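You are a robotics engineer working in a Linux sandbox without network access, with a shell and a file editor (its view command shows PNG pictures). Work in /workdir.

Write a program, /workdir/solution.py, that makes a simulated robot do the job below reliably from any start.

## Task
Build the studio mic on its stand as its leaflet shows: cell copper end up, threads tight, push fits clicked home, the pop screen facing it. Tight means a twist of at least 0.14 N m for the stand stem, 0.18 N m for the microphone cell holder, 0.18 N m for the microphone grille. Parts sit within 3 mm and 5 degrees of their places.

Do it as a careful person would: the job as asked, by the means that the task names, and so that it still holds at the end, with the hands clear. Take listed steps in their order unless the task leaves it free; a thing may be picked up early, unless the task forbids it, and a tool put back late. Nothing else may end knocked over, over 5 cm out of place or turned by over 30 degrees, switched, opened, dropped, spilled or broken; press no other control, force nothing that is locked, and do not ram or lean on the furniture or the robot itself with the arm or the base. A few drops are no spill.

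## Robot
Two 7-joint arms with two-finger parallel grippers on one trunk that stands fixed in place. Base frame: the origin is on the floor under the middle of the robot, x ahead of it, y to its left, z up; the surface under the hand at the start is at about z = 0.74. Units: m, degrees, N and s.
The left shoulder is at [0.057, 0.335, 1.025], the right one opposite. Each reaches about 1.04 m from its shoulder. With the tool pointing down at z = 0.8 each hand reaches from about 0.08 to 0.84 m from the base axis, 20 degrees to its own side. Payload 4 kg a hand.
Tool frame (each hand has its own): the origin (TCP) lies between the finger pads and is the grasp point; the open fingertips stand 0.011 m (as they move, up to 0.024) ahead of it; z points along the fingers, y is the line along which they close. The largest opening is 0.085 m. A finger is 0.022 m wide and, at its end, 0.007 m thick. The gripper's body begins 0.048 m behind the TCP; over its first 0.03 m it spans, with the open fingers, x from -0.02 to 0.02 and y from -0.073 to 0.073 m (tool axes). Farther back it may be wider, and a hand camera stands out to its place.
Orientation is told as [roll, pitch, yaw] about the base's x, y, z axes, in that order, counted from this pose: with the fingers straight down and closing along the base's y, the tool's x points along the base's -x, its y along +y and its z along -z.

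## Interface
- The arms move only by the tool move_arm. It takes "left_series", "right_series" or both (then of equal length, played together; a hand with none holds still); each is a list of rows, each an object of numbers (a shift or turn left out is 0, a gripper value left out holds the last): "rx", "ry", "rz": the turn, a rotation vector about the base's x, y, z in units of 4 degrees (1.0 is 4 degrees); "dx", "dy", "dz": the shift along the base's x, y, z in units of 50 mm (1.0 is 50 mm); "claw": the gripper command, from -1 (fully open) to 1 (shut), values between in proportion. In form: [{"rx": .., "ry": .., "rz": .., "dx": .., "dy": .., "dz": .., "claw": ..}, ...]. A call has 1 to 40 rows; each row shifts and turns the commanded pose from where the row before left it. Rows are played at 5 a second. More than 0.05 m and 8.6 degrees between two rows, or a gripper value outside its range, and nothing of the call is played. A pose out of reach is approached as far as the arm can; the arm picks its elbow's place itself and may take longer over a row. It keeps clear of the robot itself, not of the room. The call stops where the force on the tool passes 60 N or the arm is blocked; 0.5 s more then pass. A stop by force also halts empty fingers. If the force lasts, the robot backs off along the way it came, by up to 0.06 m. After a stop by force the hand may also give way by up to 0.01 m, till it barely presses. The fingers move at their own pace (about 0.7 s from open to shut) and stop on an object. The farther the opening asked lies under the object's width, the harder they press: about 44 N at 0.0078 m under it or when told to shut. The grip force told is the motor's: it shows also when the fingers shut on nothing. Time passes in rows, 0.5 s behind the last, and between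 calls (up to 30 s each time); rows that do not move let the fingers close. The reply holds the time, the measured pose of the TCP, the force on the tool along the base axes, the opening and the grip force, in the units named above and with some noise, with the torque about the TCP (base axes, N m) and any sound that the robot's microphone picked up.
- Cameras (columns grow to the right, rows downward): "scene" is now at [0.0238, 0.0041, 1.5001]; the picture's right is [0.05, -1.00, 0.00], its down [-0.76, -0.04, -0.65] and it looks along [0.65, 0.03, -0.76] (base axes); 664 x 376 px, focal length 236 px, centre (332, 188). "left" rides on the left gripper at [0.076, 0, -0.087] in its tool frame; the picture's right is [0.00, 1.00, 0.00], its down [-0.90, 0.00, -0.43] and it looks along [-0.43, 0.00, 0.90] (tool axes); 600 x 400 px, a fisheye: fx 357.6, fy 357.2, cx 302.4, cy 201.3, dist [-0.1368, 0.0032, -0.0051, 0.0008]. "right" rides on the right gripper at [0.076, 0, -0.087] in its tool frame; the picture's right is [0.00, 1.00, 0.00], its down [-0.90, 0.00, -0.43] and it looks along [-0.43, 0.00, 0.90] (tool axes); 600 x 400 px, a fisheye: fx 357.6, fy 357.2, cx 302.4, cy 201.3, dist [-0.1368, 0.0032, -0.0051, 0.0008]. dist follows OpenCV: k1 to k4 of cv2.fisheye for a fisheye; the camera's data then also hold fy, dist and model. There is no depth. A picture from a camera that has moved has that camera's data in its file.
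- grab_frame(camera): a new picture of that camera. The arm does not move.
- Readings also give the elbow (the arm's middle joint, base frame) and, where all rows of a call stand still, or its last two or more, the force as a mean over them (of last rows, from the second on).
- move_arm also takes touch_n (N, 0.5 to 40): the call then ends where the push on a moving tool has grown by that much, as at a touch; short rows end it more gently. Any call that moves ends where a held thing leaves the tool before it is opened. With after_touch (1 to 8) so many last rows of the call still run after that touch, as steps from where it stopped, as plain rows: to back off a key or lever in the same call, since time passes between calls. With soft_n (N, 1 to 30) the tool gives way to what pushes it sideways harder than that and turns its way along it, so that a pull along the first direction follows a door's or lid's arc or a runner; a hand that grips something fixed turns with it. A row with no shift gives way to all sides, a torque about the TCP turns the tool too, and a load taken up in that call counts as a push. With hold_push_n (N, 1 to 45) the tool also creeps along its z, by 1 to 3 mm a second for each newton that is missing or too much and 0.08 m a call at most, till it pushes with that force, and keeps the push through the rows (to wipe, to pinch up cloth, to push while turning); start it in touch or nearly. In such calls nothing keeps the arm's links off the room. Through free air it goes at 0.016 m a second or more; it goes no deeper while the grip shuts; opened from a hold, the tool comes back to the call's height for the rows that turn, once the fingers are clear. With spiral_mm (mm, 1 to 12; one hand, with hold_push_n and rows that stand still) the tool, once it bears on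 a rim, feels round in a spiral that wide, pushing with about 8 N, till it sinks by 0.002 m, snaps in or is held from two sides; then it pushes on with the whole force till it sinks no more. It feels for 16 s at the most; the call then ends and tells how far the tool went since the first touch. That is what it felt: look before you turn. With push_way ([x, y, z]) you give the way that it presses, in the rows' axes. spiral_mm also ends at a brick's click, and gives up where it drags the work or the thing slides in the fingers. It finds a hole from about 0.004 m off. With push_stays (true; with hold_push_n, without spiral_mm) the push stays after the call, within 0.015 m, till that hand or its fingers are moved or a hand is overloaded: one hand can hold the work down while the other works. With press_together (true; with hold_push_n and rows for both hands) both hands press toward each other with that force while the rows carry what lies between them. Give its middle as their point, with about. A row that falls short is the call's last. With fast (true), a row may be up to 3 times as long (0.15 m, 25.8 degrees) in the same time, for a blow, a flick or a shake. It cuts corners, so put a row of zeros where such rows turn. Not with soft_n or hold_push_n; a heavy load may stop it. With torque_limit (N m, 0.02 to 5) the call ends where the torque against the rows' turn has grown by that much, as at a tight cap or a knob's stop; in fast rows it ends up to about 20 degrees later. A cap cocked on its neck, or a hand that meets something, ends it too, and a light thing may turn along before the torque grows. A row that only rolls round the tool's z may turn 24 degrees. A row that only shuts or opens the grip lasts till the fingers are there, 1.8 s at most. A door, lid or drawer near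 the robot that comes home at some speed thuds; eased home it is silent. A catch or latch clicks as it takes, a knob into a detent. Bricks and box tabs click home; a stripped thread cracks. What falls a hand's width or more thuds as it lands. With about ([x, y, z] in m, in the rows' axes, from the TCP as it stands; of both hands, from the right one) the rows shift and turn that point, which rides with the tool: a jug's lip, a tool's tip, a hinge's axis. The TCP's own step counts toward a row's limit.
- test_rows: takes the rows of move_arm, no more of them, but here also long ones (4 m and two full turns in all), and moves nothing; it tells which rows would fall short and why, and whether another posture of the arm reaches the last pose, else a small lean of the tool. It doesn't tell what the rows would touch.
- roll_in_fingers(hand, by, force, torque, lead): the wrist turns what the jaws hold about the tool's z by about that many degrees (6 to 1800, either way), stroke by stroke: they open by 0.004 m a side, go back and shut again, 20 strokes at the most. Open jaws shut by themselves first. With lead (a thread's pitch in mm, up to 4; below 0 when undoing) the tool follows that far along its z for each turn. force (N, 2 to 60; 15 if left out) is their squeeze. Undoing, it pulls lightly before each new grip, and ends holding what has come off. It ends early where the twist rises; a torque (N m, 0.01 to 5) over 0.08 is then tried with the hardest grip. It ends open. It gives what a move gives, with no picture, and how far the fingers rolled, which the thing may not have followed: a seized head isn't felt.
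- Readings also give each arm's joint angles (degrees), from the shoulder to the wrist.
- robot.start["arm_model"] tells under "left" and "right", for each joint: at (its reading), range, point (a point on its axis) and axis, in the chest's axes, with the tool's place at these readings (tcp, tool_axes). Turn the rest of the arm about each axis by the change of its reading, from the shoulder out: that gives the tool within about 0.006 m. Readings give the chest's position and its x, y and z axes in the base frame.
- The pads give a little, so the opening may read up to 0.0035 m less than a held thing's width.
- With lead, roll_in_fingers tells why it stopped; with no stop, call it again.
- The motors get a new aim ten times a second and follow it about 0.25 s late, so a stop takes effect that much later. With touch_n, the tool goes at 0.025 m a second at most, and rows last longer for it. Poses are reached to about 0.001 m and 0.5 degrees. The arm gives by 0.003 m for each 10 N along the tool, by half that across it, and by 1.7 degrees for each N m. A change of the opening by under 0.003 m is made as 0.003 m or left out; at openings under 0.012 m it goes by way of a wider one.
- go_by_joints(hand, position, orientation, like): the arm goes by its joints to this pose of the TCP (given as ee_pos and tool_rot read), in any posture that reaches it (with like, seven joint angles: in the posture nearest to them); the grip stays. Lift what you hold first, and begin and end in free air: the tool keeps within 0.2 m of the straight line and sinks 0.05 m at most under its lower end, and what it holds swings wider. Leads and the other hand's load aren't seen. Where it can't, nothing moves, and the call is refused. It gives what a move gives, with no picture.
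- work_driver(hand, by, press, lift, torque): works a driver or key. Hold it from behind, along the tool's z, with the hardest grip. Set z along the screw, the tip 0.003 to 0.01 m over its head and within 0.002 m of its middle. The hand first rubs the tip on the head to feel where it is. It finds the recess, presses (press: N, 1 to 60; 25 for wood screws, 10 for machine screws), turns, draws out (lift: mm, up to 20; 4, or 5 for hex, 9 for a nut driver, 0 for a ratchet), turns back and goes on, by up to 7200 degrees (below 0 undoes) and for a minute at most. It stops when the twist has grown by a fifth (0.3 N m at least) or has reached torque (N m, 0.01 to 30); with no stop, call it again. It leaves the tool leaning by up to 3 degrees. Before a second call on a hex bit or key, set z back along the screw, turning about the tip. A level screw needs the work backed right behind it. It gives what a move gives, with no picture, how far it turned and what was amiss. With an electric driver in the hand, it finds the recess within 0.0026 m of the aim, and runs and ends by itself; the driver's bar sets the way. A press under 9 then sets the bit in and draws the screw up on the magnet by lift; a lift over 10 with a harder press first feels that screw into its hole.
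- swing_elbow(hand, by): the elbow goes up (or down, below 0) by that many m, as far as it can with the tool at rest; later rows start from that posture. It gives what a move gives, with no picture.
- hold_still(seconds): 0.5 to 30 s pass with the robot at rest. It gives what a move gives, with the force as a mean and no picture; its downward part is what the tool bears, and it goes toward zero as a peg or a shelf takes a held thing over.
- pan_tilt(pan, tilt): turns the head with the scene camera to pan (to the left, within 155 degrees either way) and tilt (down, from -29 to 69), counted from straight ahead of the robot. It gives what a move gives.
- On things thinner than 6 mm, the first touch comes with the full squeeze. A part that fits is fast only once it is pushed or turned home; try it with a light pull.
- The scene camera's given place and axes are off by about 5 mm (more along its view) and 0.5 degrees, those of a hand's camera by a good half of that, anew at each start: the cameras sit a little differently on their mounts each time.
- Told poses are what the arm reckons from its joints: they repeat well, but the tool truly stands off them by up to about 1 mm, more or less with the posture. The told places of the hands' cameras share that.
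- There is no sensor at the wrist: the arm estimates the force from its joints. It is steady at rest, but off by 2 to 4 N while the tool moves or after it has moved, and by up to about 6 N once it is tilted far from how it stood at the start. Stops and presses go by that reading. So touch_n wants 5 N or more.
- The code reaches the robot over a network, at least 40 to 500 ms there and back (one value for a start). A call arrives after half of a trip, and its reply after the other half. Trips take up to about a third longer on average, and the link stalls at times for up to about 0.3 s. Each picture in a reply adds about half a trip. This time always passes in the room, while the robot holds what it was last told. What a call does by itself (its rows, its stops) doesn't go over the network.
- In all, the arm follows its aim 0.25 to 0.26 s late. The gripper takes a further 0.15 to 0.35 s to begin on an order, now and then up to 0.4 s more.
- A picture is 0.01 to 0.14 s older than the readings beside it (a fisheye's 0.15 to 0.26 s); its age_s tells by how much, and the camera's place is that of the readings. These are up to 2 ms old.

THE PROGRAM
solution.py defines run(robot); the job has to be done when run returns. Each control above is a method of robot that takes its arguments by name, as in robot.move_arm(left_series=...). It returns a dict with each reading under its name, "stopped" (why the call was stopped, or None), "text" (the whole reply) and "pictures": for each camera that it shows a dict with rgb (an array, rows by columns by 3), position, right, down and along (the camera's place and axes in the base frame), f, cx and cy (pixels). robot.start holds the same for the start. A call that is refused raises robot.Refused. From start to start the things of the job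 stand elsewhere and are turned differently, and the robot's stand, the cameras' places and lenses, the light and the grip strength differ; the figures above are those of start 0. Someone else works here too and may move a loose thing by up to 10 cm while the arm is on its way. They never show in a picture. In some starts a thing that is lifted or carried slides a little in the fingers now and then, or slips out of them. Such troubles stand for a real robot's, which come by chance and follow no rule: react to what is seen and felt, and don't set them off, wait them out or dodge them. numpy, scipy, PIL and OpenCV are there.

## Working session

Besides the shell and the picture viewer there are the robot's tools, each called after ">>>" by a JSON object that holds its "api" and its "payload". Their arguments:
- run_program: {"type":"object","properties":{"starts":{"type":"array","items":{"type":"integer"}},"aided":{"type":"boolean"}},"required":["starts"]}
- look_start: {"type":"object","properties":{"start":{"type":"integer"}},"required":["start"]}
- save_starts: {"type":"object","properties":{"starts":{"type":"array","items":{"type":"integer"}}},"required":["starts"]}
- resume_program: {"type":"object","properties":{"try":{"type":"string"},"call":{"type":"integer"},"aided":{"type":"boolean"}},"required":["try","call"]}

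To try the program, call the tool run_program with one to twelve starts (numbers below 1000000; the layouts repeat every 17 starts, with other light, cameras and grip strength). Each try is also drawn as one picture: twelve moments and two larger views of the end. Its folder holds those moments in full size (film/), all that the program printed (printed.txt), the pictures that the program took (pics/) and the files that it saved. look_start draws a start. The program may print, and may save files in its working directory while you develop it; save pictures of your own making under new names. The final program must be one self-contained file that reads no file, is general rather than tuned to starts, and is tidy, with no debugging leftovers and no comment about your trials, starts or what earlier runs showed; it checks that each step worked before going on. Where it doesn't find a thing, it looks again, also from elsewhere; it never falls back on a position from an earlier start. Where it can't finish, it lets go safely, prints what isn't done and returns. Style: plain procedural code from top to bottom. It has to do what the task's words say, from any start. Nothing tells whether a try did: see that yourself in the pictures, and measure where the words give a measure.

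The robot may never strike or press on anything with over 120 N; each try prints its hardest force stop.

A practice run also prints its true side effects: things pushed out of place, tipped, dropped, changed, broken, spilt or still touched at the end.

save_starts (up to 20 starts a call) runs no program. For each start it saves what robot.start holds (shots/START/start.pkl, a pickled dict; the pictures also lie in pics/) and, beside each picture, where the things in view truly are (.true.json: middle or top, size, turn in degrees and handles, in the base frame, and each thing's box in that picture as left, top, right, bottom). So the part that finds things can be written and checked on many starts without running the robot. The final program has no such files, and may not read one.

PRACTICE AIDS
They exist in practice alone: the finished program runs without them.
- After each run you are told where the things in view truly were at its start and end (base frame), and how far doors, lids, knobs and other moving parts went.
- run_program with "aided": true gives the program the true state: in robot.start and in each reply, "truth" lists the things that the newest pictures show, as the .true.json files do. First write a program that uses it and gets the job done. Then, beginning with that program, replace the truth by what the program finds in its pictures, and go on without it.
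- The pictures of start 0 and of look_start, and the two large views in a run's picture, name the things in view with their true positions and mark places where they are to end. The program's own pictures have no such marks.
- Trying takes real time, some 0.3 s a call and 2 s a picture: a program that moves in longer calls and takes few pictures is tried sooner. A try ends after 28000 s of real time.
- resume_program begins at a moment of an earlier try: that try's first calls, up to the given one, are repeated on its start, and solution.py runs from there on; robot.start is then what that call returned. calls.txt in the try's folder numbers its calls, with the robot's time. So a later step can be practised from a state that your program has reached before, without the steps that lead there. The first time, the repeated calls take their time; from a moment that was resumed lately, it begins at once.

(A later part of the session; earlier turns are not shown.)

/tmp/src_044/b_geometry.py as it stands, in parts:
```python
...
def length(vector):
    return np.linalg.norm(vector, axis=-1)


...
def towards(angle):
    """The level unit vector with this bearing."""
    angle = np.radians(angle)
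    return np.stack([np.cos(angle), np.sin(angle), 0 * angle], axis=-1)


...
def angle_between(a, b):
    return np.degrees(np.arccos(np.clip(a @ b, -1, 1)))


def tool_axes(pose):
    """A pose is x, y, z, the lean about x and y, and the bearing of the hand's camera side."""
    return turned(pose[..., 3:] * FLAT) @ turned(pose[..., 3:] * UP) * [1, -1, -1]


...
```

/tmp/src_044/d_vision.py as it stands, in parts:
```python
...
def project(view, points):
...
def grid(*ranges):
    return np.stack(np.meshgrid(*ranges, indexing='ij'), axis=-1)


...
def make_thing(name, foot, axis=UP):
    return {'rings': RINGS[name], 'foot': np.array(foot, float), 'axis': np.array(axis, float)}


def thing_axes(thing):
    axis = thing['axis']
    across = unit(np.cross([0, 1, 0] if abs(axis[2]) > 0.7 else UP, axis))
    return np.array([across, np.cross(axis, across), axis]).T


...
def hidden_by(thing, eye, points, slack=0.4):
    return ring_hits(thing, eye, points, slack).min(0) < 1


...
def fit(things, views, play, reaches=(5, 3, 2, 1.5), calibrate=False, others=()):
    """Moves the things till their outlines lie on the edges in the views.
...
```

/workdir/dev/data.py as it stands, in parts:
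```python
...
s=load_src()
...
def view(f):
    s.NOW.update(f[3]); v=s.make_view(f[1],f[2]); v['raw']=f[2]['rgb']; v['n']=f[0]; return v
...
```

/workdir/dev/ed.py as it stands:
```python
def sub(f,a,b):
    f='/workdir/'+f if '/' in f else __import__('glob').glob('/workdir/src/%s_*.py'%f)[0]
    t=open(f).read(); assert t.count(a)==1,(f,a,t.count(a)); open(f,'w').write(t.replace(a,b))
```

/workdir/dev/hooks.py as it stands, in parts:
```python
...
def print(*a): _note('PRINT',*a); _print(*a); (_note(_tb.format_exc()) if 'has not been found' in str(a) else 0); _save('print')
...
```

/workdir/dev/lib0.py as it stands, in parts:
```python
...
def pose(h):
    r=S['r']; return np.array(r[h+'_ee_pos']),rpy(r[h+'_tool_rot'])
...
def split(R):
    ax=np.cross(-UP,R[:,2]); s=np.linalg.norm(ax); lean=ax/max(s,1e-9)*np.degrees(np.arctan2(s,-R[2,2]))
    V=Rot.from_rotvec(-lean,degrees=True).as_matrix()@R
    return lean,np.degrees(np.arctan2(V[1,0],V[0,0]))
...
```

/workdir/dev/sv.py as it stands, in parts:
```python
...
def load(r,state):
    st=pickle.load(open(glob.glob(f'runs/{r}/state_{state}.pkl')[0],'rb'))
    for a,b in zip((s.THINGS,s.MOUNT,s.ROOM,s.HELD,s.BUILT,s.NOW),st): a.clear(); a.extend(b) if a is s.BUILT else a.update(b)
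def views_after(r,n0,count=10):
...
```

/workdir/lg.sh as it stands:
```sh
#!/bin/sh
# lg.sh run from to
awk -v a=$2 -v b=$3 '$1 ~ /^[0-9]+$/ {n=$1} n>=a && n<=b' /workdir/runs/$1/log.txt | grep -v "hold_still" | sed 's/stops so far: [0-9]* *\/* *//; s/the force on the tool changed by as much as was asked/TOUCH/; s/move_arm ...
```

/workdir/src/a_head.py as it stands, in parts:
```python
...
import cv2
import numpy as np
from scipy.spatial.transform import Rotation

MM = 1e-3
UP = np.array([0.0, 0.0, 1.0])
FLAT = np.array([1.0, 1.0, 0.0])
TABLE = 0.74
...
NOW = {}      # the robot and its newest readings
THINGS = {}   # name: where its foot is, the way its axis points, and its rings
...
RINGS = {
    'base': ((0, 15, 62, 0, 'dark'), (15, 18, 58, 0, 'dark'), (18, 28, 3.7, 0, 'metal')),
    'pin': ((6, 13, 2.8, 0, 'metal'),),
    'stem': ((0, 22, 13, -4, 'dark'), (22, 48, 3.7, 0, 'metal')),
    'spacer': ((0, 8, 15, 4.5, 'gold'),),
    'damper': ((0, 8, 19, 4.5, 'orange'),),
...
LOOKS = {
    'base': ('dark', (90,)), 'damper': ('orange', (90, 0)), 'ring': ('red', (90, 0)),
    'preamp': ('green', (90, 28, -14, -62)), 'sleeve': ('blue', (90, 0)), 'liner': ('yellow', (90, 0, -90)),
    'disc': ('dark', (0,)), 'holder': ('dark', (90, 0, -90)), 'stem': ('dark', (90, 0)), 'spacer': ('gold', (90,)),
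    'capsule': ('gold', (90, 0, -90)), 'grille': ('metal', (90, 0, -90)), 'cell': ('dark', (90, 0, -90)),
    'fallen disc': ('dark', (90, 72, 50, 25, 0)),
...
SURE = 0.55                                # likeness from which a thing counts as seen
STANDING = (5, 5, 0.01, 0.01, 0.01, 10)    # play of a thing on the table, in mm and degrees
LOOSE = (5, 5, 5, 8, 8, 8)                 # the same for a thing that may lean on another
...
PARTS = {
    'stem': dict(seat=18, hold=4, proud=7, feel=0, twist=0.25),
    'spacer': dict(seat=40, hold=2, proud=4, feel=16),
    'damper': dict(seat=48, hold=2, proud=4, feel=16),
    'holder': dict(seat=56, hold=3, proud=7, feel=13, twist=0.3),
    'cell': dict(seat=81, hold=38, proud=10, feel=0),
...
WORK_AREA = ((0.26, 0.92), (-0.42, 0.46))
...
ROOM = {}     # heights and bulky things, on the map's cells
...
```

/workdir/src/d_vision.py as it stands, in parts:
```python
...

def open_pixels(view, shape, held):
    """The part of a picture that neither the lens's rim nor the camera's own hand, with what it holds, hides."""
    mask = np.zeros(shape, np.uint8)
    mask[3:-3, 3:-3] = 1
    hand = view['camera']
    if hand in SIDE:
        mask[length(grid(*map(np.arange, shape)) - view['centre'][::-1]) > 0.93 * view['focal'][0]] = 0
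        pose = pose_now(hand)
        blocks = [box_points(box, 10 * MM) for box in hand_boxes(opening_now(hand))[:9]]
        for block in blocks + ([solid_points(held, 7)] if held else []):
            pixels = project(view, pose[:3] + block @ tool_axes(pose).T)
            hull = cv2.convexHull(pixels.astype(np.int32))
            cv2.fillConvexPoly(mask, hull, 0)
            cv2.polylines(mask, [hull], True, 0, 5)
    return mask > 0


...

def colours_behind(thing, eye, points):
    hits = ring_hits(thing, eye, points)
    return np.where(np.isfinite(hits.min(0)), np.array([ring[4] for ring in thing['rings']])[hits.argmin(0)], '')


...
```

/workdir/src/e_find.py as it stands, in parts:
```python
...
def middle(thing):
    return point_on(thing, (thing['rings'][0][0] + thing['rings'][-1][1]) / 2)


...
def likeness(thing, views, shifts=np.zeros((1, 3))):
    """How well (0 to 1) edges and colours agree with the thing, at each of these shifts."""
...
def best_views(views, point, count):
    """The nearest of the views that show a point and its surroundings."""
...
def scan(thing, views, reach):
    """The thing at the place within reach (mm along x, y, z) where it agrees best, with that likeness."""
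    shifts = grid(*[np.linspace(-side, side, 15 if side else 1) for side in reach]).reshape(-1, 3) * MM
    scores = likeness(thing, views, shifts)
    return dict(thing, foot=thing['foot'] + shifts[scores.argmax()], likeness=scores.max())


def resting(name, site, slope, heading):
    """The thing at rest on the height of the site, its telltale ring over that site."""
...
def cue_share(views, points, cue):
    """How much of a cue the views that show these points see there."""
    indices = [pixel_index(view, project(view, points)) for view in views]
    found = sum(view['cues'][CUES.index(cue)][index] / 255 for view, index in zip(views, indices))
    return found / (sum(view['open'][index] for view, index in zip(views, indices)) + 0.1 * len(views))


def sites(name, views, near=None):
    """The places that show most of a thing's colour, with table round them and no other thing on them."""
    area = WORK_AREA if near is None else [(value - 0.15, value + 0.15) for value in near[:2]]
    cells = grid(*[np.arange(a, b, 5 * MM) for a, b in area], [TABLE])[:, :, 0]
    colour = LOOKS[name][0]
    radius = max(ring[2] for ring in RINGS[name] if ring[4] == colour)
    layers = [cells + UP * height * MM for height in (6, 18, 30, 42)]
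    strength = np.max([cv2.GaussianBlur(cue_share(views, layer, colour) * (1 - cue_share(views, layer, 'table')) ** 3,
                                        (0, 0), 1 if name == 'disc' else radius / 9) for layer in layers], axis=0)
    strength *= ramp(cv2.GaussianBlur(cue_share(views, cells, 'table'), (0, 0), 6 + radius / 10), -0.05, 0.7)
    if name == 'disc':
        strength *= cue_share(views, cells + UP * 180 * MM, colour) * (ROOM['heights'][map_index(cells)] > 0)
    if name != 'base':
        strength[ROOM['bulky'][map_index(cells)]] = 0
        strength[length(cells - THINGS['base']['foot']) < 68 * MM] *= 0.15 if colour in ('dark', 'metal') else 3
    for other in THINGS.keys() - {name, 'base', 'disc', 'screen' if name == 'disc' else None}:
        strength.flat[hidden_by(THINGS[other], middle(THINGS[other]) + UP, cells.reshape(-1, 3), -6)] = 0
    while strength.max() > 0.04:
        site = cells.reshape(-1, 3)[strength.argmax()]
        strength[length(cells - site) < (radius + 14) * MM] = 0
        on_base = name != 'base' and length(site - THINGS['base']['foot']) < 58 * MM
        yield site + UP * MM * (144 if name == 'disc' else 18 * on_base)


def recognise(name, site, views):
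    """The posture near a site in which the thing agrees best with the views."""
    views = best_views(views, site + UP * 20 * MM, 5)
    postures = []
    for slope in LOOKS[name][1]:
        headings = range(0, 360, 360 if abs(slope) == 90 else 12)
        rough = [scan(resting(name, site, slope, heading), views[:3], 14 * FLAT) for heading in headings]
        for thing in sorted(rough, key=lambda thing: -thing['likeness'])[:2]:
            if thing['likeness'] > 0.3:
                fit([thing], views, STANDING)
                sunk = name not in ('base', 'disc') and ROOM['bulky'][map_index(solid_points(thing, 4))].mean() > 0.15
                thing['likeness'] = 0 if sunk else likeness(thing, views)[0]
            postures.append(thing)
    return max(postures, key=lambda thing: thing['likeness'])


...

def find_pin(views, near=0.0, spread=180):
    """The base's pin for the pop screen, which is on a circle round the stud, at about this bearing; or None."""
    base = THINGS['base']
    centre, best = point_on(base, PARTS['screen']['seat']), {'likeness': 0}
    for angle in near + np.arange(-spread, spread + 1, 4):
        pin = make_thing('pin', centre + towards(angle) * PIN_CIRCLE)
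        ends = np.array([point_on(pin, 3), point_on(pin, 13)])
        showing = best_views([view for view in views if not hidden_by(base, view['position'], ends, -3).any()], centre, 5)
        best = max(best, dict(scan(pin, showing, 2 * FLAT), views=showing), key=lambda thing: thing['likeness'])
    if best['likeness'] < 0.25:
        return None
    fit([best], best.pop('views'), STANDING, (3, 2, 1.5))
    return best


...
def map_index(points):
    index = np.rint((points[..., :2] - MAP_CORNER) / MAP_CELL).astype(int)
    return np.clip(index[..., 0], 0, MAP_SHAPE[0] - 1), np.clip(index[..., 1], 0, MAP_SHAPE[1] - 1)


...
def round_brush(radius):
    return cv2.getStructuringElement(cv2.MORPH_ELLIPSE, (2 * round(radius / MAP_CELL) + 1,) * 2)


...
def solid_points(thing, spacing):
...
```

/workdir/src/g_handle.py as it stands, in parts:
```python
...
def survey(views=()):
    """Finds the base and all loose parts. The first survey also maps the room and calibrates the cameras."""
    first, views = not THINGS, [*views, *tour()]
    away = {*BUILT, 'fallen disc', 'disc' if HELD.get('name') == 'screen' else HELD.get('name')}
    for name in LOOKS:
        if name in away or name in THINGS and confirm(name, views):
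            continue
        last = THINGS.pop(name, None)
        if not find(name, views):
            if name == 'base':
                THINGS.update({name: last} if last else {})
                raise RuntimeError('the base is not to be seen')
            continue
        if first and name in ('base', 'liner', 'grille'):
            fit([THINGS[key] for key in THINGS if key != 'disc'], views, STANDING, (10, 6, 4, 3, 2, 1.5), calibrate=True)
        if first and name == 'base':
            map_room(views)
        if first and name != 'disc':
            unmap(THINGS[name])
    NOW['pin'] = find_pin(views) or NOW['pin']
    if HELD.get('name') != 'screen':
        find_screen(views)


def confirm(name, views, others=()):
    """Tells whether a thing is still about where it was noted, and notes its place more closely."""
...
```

View /workdir/v/a.png

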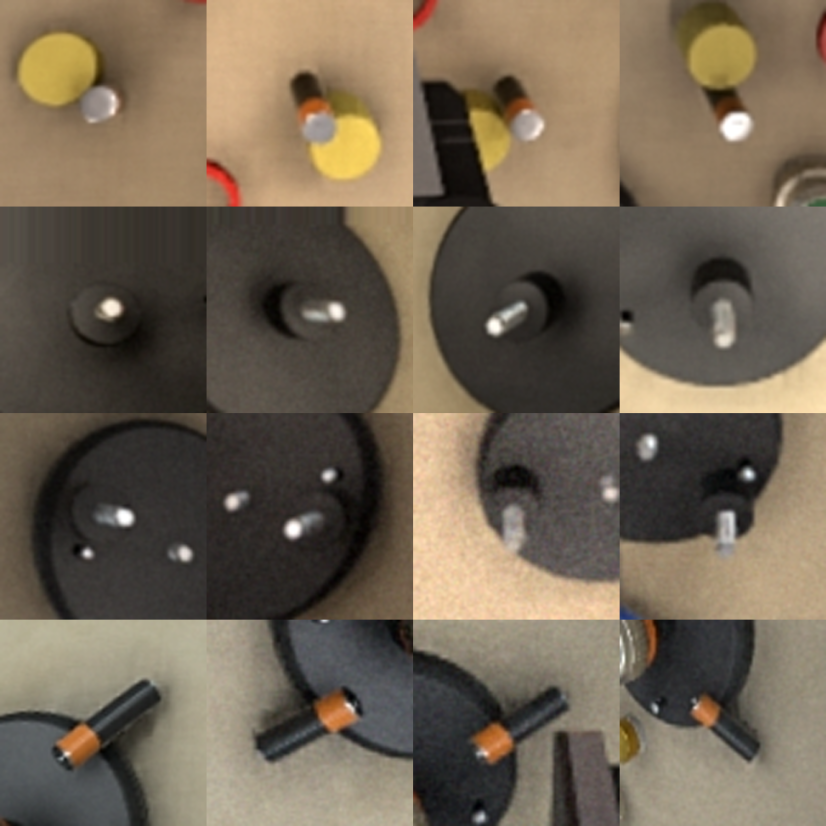

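```bash
cd /workdir && ./lg.sh 051_start68 325 327 200; cp -r src /tmp/src_051; PYTHONPATH=dev python3 - <<'E'
from ed import sub
sub('d','''def open_pixels(''','''def blank(mask, view, points, rim):
    hull = cv2.convexHull(project(view, points).astype(np.int32))
    cv2.fillConvexPoly(mask, hull, 0)
    cv2.polylines(mask, [hull], True, 0, rim)


def open_pixels(''')
sub('d','''            pixels = project(view, pose[:3] + block @ tool_axes(pose).T)
            hull = cv2.convexHull(pixels.astype(np.int32))
            cv2.fillConvexPoly(mask, hull, 0)
            cv2.polylines(mask, [hull], True, 0, 5)
''','''            blank(mask, view, pose[:3] + block @ tool_axes(pose).T, 5)
''')
sub('e',"""    shifts = grid(*[np.linspace(-side, side, 15 if side else 1) for side in reach]).reshape(-1, 3) * MM
""","""    count = 8 if all(reach) else 15
    shifts = grid(*[np.linspace(-side, side, count if side else 1) for side in reach]).reshape(-1, 3) * MM
""")
sub('e',"""    for other in THINGS.keys() - {name, 'base', 'disc', 'screen' if name == 'disc' else None}:
        strength.flat[hidden_by(THINGS[other], middle(THINGS[other]) + UP, cells.reshape(-1, 3), -6)] = 0
""","""    for other in other_parts():
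        strength.flat[hidden_by(other, middle(other) + UP, cells.reshape(-1, 3), -6)] = 0
""")
sub('e','''def sites(name, views, near=None):
    """The places that show most of a thing's colour, with table round them and no other thing on them."""
    area = WORK_AREA if near is None else [(value - 0.15, value + 0.15) for value in near[:2]]
    cells = grid(*[np.arange(a, b, 5 * MM) for a, b in area], [TABLE])[:, :, 0]
''','''def other_parts():
    return [THINGS[name] for name in PARTS if name in THINGS and name != 'screen']


def sites(name, views):
    """The places that show most of a thing's colour, with table round them and no other thing on them."""
    cells = grid(*[np.arange(a, b, 5 * MM) for a, b in WORK_AREA], [TABLE])[:, :, 0]
''')
src=open('src/e_find.py').read()
sub('e',src[src.index('def recognise'):src.index('def find_pin')],'''def most_like(things, count=1):
    return sorted(things, key=lambda thing: -thing['likeness'])[:count]


def judged(name, thing, views, play):
    """The thing fitted to the views, with its likeness; none where it would lie inside of something else."""
    fit([thing], views, play)
    points = solid_points(thing, 4)
    inside = name in PARTS and (ROOM['bulky'][map_index(points)].mean() > 0.15 + 0.4 * (play is LOOSE)
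                                or points[:, 2].min() < TABLE - 4 * MM
                                or np.mean([np.any([is_inside(other, points) for other in [THINGS['base'], *other_parts()]], 0)]) > 0.3)
    return dict(thing, likeness=0 if inside else likeness(thing, views)[0])


def at_rest(name, views):
    """Guesses at a thing that rests on the table or on the base, site by site."""
    for site in itertools.islice(sites(name, views), 12):
        near = best_views(views, site + UP * 20 * MM, 5)
        guesses = []
        for slope in LOOKS[name][1]:
            headings = range(0, 360, 360 if abs(slope) == 90 else 12)
            guesses += most_like([scan(resting(name, site, slope, heading), near[:3], 14 * FLAT) for heading in headings], 2)
        yield [judged(name, thing, near, STANDING) for thing in guesses if thing['likeness'] > 0.3]


def without_known(view):
    """The view with everything blanked out that is known, but for the base's plate."""
    mask = view['open'].astype(np.uint8)
    known = [dict(THINGS['base'], rings=THINGS['base']['rings'][2:]), NOW.get('pin'), THINGS.get('disc'), THINGS.get('screen')]
    for thing in filter(None, known + other_parts()):
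        for ring in thing['rings']:
            blank(mask, view, solid_points(dict(thing, rings=[ring]), 5), 2)
    return dict(view, open=mask > 0, cues=view['cues'] * mask)


def astray(name, views):
    """Guesses at a part in any posture, wherever one of its colours shows: it may have fallen against something."""
    views = [without_known(view) for view in views]
    cells = grid(*[np.arange(a - 0.06, b + 0.06, 6 * MM) for a, b in WORK_AREA], TABLE + np.arange(6, 66, 6) * MM)
    free = (1 - cue_share(views, cells, 'table')) ** 3 * (cv2.erode(ROOM['bulky'] * 1.0, round_brush(0.01)) == 0)[map_index(cells)]
    dark, off_base = cue_share(views, cells, 'dark'), length((cells - THINGS['base']['foot']) * FLAT) > 66 * MM
    slopes = range(-90 * (len(RINGS[name]) > 1 or name == 'liner'), 91, 18)
    axes = [towards(heading) * np.cos(slope) + UP * np.sin(slope) for slope in np.radians(slopes)
            for heading in np.linspace(0, 360, int(20 * np.cos(slope)) + 1, endpoint=False)]
    heights = {ring[4]: np.mean(ring[:2]) for ring in sorted(RINGS[name], key=lambda ring: ring[1] - ring[0])}
    strengths = {colour: ndimage.gaussian_filter(free * (dark * off_base if colour == 'dark' else
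                                                         cue_share(views, cells, colour) * (1 - dark) ** 2), 0.8)
                 for colour in heights}
    for _, (colour, strength) in itertools.product(range(3), strengths.items()):
        site = cells.reshape(-1, 3)[strength.argmax()]
        strength[length((cells - site) * FLAT) < 25 * MM] = 0
        near = best_views(views, site, 5)
        guesses = [scan(make_thing(name, site - axis * heights[colour] * MM, axis), near[:3], (10, 10, 10)) for axis in axes]
        yield [judged(name, thing, near, LOOSE) for thing in most_like(guesses, 6) if thing['likeness'] > 0.3]


def find(name, views):
    """Looks for a thing in these views and notes its place; tells whether it is there."""
    best = {'likeness': 0}
    for guesses in itertools.chain(at_rest(name, views), astray(name, views) if name in PARTS else ()):
        best = most_like([best, *guesses])[0]
        if best['likeness'] > 0.72:
            break
    if best['likeness'] > SURE:
        THINGS[name] = best
    return best['likeness'] > SURE


''')
sub('d','''def colours_behind(''','''def is_inside(thing, points):
    local = (points - thing['foot']) @ thing_axes(thing) / MM
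    height, radius = local[:, 2], length(local[:, :2])
    return np.any([(height > low + 1) & (height < high - 1) & (radius < outer - 1) & (radius > bore)
                   for low, high, outer, bore, _ in thing['rings']], axis=0)


def colours_behind(''')
sub('a','import numpy as np\n','import numpy as np\nfrom scipy import ndimage\n')
sub('g',"""    for name in LOOKS:
        if name in away or name in THINGS and confirm(name, views):
            continue
        last = THINGS.pop(name, None)
        if not find(name, views):
            if name == 'base':
                THINGS.update({name: last} if last else {})
""","""    lost = [name for name in LOOKS if name not in away and not (name in THINGS and confirm(name, views))]
    for name in set(lost) - {'base'}:
        THINGS.pop(name, None)
    for name in lost:
        if not find(name, views):
            if name == 'base':
""")
E
grep -n "THINGS\['base'\]\['rings'\]\|def make_thing" src/*.py; cat > dev/t9.py <<'E'
"""all recorded recovery surveys after a drop or slip"""
import sys,re; sys.path.insert(0,'dev')
from sv import *
for f in sorted(glob.glob('runs/%s*/notes.txt'%sys.argv[1])):
    r=f.split('/')[1]
    for l in open(f):
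        m=re.match(r'(\d+) \d+ PRINT (\w+): (%s)'%(sys.argv[2] if len(sys.argv)>2 else 'dropped|it slipped|the .* neither'),l)
        if not m: continue
        load(r,'print_'+m[1]); V,T=views_after(r,int(m[1])); s.tour=lambda:V
        if len(V)<6: continue
        lost=[n for n in s.PARTS if n not in s.THINGS and n not in s.BUILT]
        if not lost: continue
        t=time.time(); s.survey(); o=''
        for n in lost:
            th=s.THINGS.get(n); o+=' %s tilt %d: '%(n,T[n]['tilt'])+('MISSING' if not th else 'err %.0f tilt %.0f like %.2f'%(s.length(s.middle(th)-T[n]['centre'])*1e3,s.angle_between(th['axis'],s.UP),th['likeness']))
        print(r[-2:],m[1],'%.0fs'%(time.time()-t),o,flush=True)
E
python3 dev/t9.py 051
```

```text
325 703.0 left=1 p[0.7429,0.0738,0.7728] r[0.0,15.2,159.6] q[19,62,-5,56,6,46,-3] ey0.22 F[-1.3,-2.8,6.1] Mz0.02 w0.0
326 705.3 left=1 p[0.7429,0.074,0.7723] r[0.0,15.2,159.6] q[19,62,-5,56,6,46,-3] ey0.22 F[-0.5,0.0,0.1] Mz0.03 w0.0477
# PRINT damper: the fingers did not get hold of the damper
327 707.0 left=3 p[0.7439,0.0828,0.842] r[-0.3,15.0,160.1] q[18,57,-5,54,5,54,-3] ey0.23 F[0.4,1.2,0.0] Mz-0.21 w0.0477
# PRINT damper: the left hand fell short of its aim
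src/d_vision.py:107:def make_thing(name, foot, axis=UP):
src/e_find.py:128:    known = [dict(THINGS['base'], rings=THINGS['base']['rings'][2:]), NOW.get('pin'), THINGS.get('disc'), THINGS.get('screen')]
src/h_job.py:182:    THINGS['base']['rings'] = sorted([*THINGS['base']['rings'], *rings], key=lambda ring: ring[1])
68 128 11s  stem tilt 0: MISSING
68 230 1s  spacer tilt 1: err 108 tilt 0 like 0.87
68 419 2s  damper tilt 0: err 1 tilt 0 like 0.85
68 560 13s  holder tilt 104: err 5 tilt 90 like 0.61
68 626 13s  holder tilt 104: err 4 tilt 90 like 0.61
68 772 15s  cell tilt 0: MISSING
68 820 15s  cell tilt 0: MISSING
68 876 16s  cell tilt 0: MISSING
68 927 15s  cell tilt 0: MISSING
68 983 14s  cell tilt 0: MISSING
68 1040 16s  cell tilt 0: MISSING
73 179 11s  stem tilt 0: err 399 tilt 144 like 0.57
79 154 12s  stem tilt 0: err 369 tilt 140 like 0.63
79 207 12s  stem tilt 0: err 361 tilt 139 like 0.58
79 261 29s  stem tilt 0: err 385 tilt 127 like 0.60
79 318 28s  stem tilt 0: err 363 tilt 142 like 0.61 cell tilt 0: err 610 tilt 101 like 0.70
79 374 12s  stem tilt 0: err 367 tilt 144 like 0.58
82 169 2s  stem tilt 0: err 0 tilt 0 like 0.93
82 240 2s  stem tilt 0: err 0 tilt 0 like 0.89
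82 349 2s  spacer tilt 0: err 1 tilt 0 like 0.84
82 447 2s  damper tilt 0: err 1 tilt 0 like 0.83
82 578 14s  holder tilt 104: err 6 tilt 90 like 0.64
82 754 17s  cell tilt 58: err 1 tilt 58 like 0.71
82 803 8s  cell tilt 58: err 1 tilt 59 like 0.72
82 857 8s  cell tilt 58: err 1 tilt 58 like 0.73
82 911 8s  cell tilt 58: err 1 tilt 58 like 0.72
82 968 8s  cell tilt 58: err 1 tilt 59 like 0.74
```

```bash
cd /workdir && wc -l src/*.py && cat src/a_head.py src/b_geometry.py
```

```text
   97 src/a_head.py
   86 src/b_geometry.py
   71 src/c_motion.py
  255 src/d_vision.py
  280 src/e_find.py
  191 src/f_plan.py
  238 src/g_handle.py
  402 src/h_job.py
 1620 total
"""Builds the studio microphone on its stand, part by part in the order of its leaflet.

Every part is a stack of rings round one axis. The hand cameras find these shapes on the table, a
hand stands the part up and takes it from above, lines it up with the stand in one picture and
sets it on by touch. Lengths are in metres and angles in degrees, but in the tables, which are in mm.
"""
import itertools
import re

import cv2
import numpy as np
from scipy import ndimage
from scipy.spatial.transform import Rotation

MM = 1e-3
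UP = np.array([0.0, 0.0, 1.0])
FLAT = np.array([1.0, 1.0, 0.0])
TABLE = 0.74

SIDE = {'left': 1, 'right': -1}
SHOULDER = {hand: np.array([0.06, 0.33 * side, 1.025]) for hand, side in SIDE.items()}
UPPER_ARM, FOREARM, WRIST = 0.4208, 0.3143, 0.3096

NOW = {}      # the robot and its newest readings
THINGS = {}   # name: where its foot is, the way its axis points, and its rings
MOUNT = {}    # camera: how far it sits off its given place (mm) and axes (degrees)

# Rings from the foot up: from, to, radius, bore (below 0: open at the bottom only), colour.
RINGS = {
    'base': ((0, 15, 62, 0, 'dark'), (15, 18, 58, 0, 'dark'), (18, 28, 3.7, 0, 'metal')),
    'pin': ((6, 13, 2.8, 0, 'metal'),),
    'stem': ((0, 22, 13, -4, 'dark'), (22, 48, 3.7, 0, 'metal')),
    'spacer': ((0, 8, 15, 4.5, 'gold'),),
    'damper': ((0, 8, 19, 4.5, 'orange'),),
    'holder': ((0, 18, 21, -3.5, 'metal'), (18, 24, 18.3, 0, 'metal'), (24, 60, 10.3, 7.5, 'dark')),
    'cell': ((0, 33, 7, 0, 'dark'), (33, 48, 7, 0, 'copper'), (48, 49, 6.5, 0, 'metal')),
    'sleeve': ((0, 66, 21, 18.6, 'blue'),),
    'preamp': ((0, 5.5, 18, 0, 'metal'), (5.5, 11.5, 21, 0, 'metal'), (11.5, 29, 16.4, 0, 'metal'),
               (29, 30.5, 14, 0, 'green'), (30.5, 37, 2.6, 0, 'gold')),
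    'capsule': ((0, 9, 12.2, -2.8, 'metal'), (9, 22, 12.4, 0, 'gold')),
    'ring': ((0, 8, 21.5, 17, 'red'),),
    'liner': ((0, 29, 16, -13, 'yellow'),),
    'grille': ((0, 9, 21, -16.5, 'metal'), (9, 47, 21, 0, 'metal')),
    'screen': ((0, 20, 9, 0, 'dark'), (20, 130, 4, 0, 'metal')),
    'disc': ((-2.8, 2.8, 37.5, 0, 'dark'),),
    'fallen disc': ((-2.8, 2.8, 37, 0, 'dark'),),
}

BEVEL = 0.2

# The colour that gives a thing away, and the slopes of its axis at which it can rest.
LOOKS = {
    'base': ('dark', (90,)), 'damper': ('orange', (90, 0)), 'ring': ('red', (90, 0)),
    'preamp': ('green', (90, 28, -14, -62)), 'sleeve': ('blue', (90, 0)), 'liner': ('yellow', (90, 0, -90)),
    'disc': ('dark', (0,)), 'holder': ('dark', (90, 0, -90)), 'stem': ('dark', (90, 0)), 'spacer': ('gold', (90,)),
    'capsule': ('gold', (90, 0, -90)), 'grille': ('metal', (90, 0, -90)), 'cell': ('dark', (90, 0, -90)),
    'fallen disc': ('dark', (90, 72, 50, 25, 0)),
}

# Logarithms of red over green and of blue over green, with the table's colour taken for white.
HUES = {'gold': (0.14, -0.7), 'yellow': (0.01, -0.38), 'orange': (0.57, -0.58), 'copper': (0.32, -0.33),
        'red': (0.62, 0.03), 'blue': (-0.43, 0.65), 'green': (-0.66, -0.22)}
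CUES = [*range(8), 'dark', 'metal', 'table', *HUES]
SURE = 0.55                                # likeness from which a thing counts as seen
STANDING = (5, 5, 0.01, 0.01, 0.01, 10)    # play of a thing on the table, in mm and degrees
LOOSE = (5, 5, 5, 8, 8, 8)                 # the same for a thing that may lean on another

# In the leaflet's order. seat: its foot above the table when home; hold: the fingertips above
# its foot; proud: how far above the seat it may stop when set on; feel: the opening at which
# the fingertips bear on its top; twist: N m for a thread.
PARTS = {
    'stem': dict(seat=18, hold=4, proud=7, feel=0, twist=0.25),
    'spacer': dict(seat=40, hold=2, proud=4, feel=16),
    'damper': dict(seat=48, hold=2, proud=4, feel=16),
    'holder': dict(seat=56, hold=3, proud=7, feel=13, twist=0.3),
    'cell': dict(seat=81, hold=38, proud=10, feel=0),
    'sleeve': dict(seat=74, hold=40, proud=3.7, feel=32, clicks=True),
    'preamp': dict(seat=134.5, hold=13, proud=3.5, feel=16, clicks=True),
    'capsule': dict(seat=165, hold=8, proud=3.5, feel=0, clicks=True),
    'ring': dict(seat=146, hold=1.5, proud=19, feel=37),
    'liner': dict(seat=164, hold=16, proud=4, feel=0),
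    'grille': dict(seat=154, hold=12, proud=5.5, feel=13, twist=0.28),
    'screen': dict(seat=18, hold=2),
}
TRIES = 10
PIN_CIRCLE = 46 * MM
DISC_HEIGHT = 169 * MM

WORK_AREA = ((0.26, 0.92), (-0.42, 0.46))
MAP_CORNER, MAP_CELL, MAP_SHAPE = np.array([0.26, -0.62]), 2.5 * MM, (300, 500)
MARGINS = (15 * MM, 7.5 * MM, 2.5 * MM)
PARK = {'left': np.array([0.33, 0.31, 1.08, 0, 0, -40]), 'right': np.array([0.33, -0.44, 1.08, 0, 0, 20])}
VIEWPOINTS = ((0.46, 0.06, 0, -90), (0.64, 0.14, 0, -100), (0.7, 0.28, 15, -10), (0.62, 0.14, 0, 70), (0.47, 0.27, 0, 110))
QUARTER_TURNS = np.outer([90, -90, 60, -60], [0, 0, 0, 0, 0, 1])
BUILT = []    # the parts that are home
ROOM = {}     # heights and bulky things, on the map's cells
HELD = {}     # the hand, the name, and the thing in the tool frame


# ---------------------------------------------------------------- geometry

def length(vector):
    return np.linalg.norm(vector, axis=-1)


def unit(vector):
    return vector / np.maximum(length(vector), 1e-12)[..., None]


def wrap(angle):
    return (angle + 180) % 360 - 180


def bearing(vector):
    return np.degrees(np.arctan2(vector[..., 1], vector[..., 0]))


def towards(angle):
    """The level unit vector with this bearing."""
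    angle = np.radians(angle)
    return np.stack([np.cos(angle), np.sin(angle), 0 * angle], axis=-1)


def turned(rotation_vector):
    return Rotation.from_rotvec(rotation_vector, degrees=True).as_matrix()


def angle_between(a, b):
    return np.degrees(np.arccos(np.clip(a @ b, -1, 1)))


def tool_axes(pose):
    """A pose is x, y, z, the lean about x and y, and the bearing of the hand's camera side."""
    return turned(pose[..., 3:] * FLAT) @ turned(pose[..., 3:] * UP) * [1, -1, -1]


def make_pose(position, axes):
    lean = unit(np.cross(-UP, axes[:, 2])) * angle_between(-UP, axes[:, 2])
    return np.r_[position, lean[:2], bearing(turned(-lean) @ axes[:, 0])]


def unwound(hand, pose, roll=None):
    """The same pose, its bearing counted in the turn in which the wrist reaches it, or has this roll."""
    near = bearing(pose[:3] - SHOULDER[hand]) - (arm_posture(hand, pose[None])[2][2, 0] if roll is None else roll)
    return np.r_[pose[:5], near + wrap(pose[5] - near)]


def shifted(pose, shift):
    return pose + np.r_[shift, 0, 0, 0]


def arm_posture(hand, poses):
    """Wrist, elbow and the three wrist angles at these poses, with the elbow as high as it goes."""
    axes = tool_axes(poses)
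    wrist = poses[:, :3] - axes[:, :, 2] * WRIST - SHOULDER[hand]
    span, along = length(wrist)[:, None], unit(wrist)
    above = unit(UP - along * along[:, 2:])
    ahead = (UPPER_ARM ** 2 - FOREARM ** 2 + span ** 2) / (2 * span)
    elbow = along * ahead + above * np.sqrt(np.maximum(UPPER_ARM ** 2 - ahead ** 2, 0))
    forearm, hinge = unit(wrist - elbow), np.cross(above, along)
    local = np.stack([np.cross(hinge, forearm), hinge, forearm], axis=1) @ axes
    angles = np.degrees([np.arctan2(local[:, 1, 2], local[:, 0, 2]),
                         np.arccos(np.clip(local[:, 2, 2], -1, 1)),
                         np.arctan2(-local[:, 2, 1], local[:, 2, 0])])
    return wrist + SHOULDER[hand], elbow + SHOULDER[hand], angles


def fingertip(opening):
    """How far the fingertips stand ahead of the TCP."""
    return (23.5 - 12.5 * (max(opening - 0.02, 0) / 0.065) ** 2.2) * MM


def hand_boxes(opening):
    """Boxes in the tool frame, as ranges of x, y and z, that enclose the hand."""
    gap, end = opening / 2 / MM, fingertip(opening) / MM
    wide = 61 + 0.3 * gap
    boxes = [((-half, half), (side * gap, side * (gap + thick)), (end - back - 19, end - back))
             for half, thick, back in ((11, 8, 0), (11, 15, 19), (18, 32, 38)) for side in (1, -1)]
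    boxes += [((-20, 20), (side * 12, side * wide), (-95, end - 57)) for side in (1, -1)]
    boxes += [((-20, 20), (-12, 12), (-78, -48)), ((-54, 38), (-38, 38), (-125, -78)),
              ((62, 100), (-15, 15), (-112, -80)), ((38, 80), (-46, 46), (-168, -132)),
              ((-42, 42), (-42, 42), (-350, -125))]
    return np.array(boxes) * MM
```

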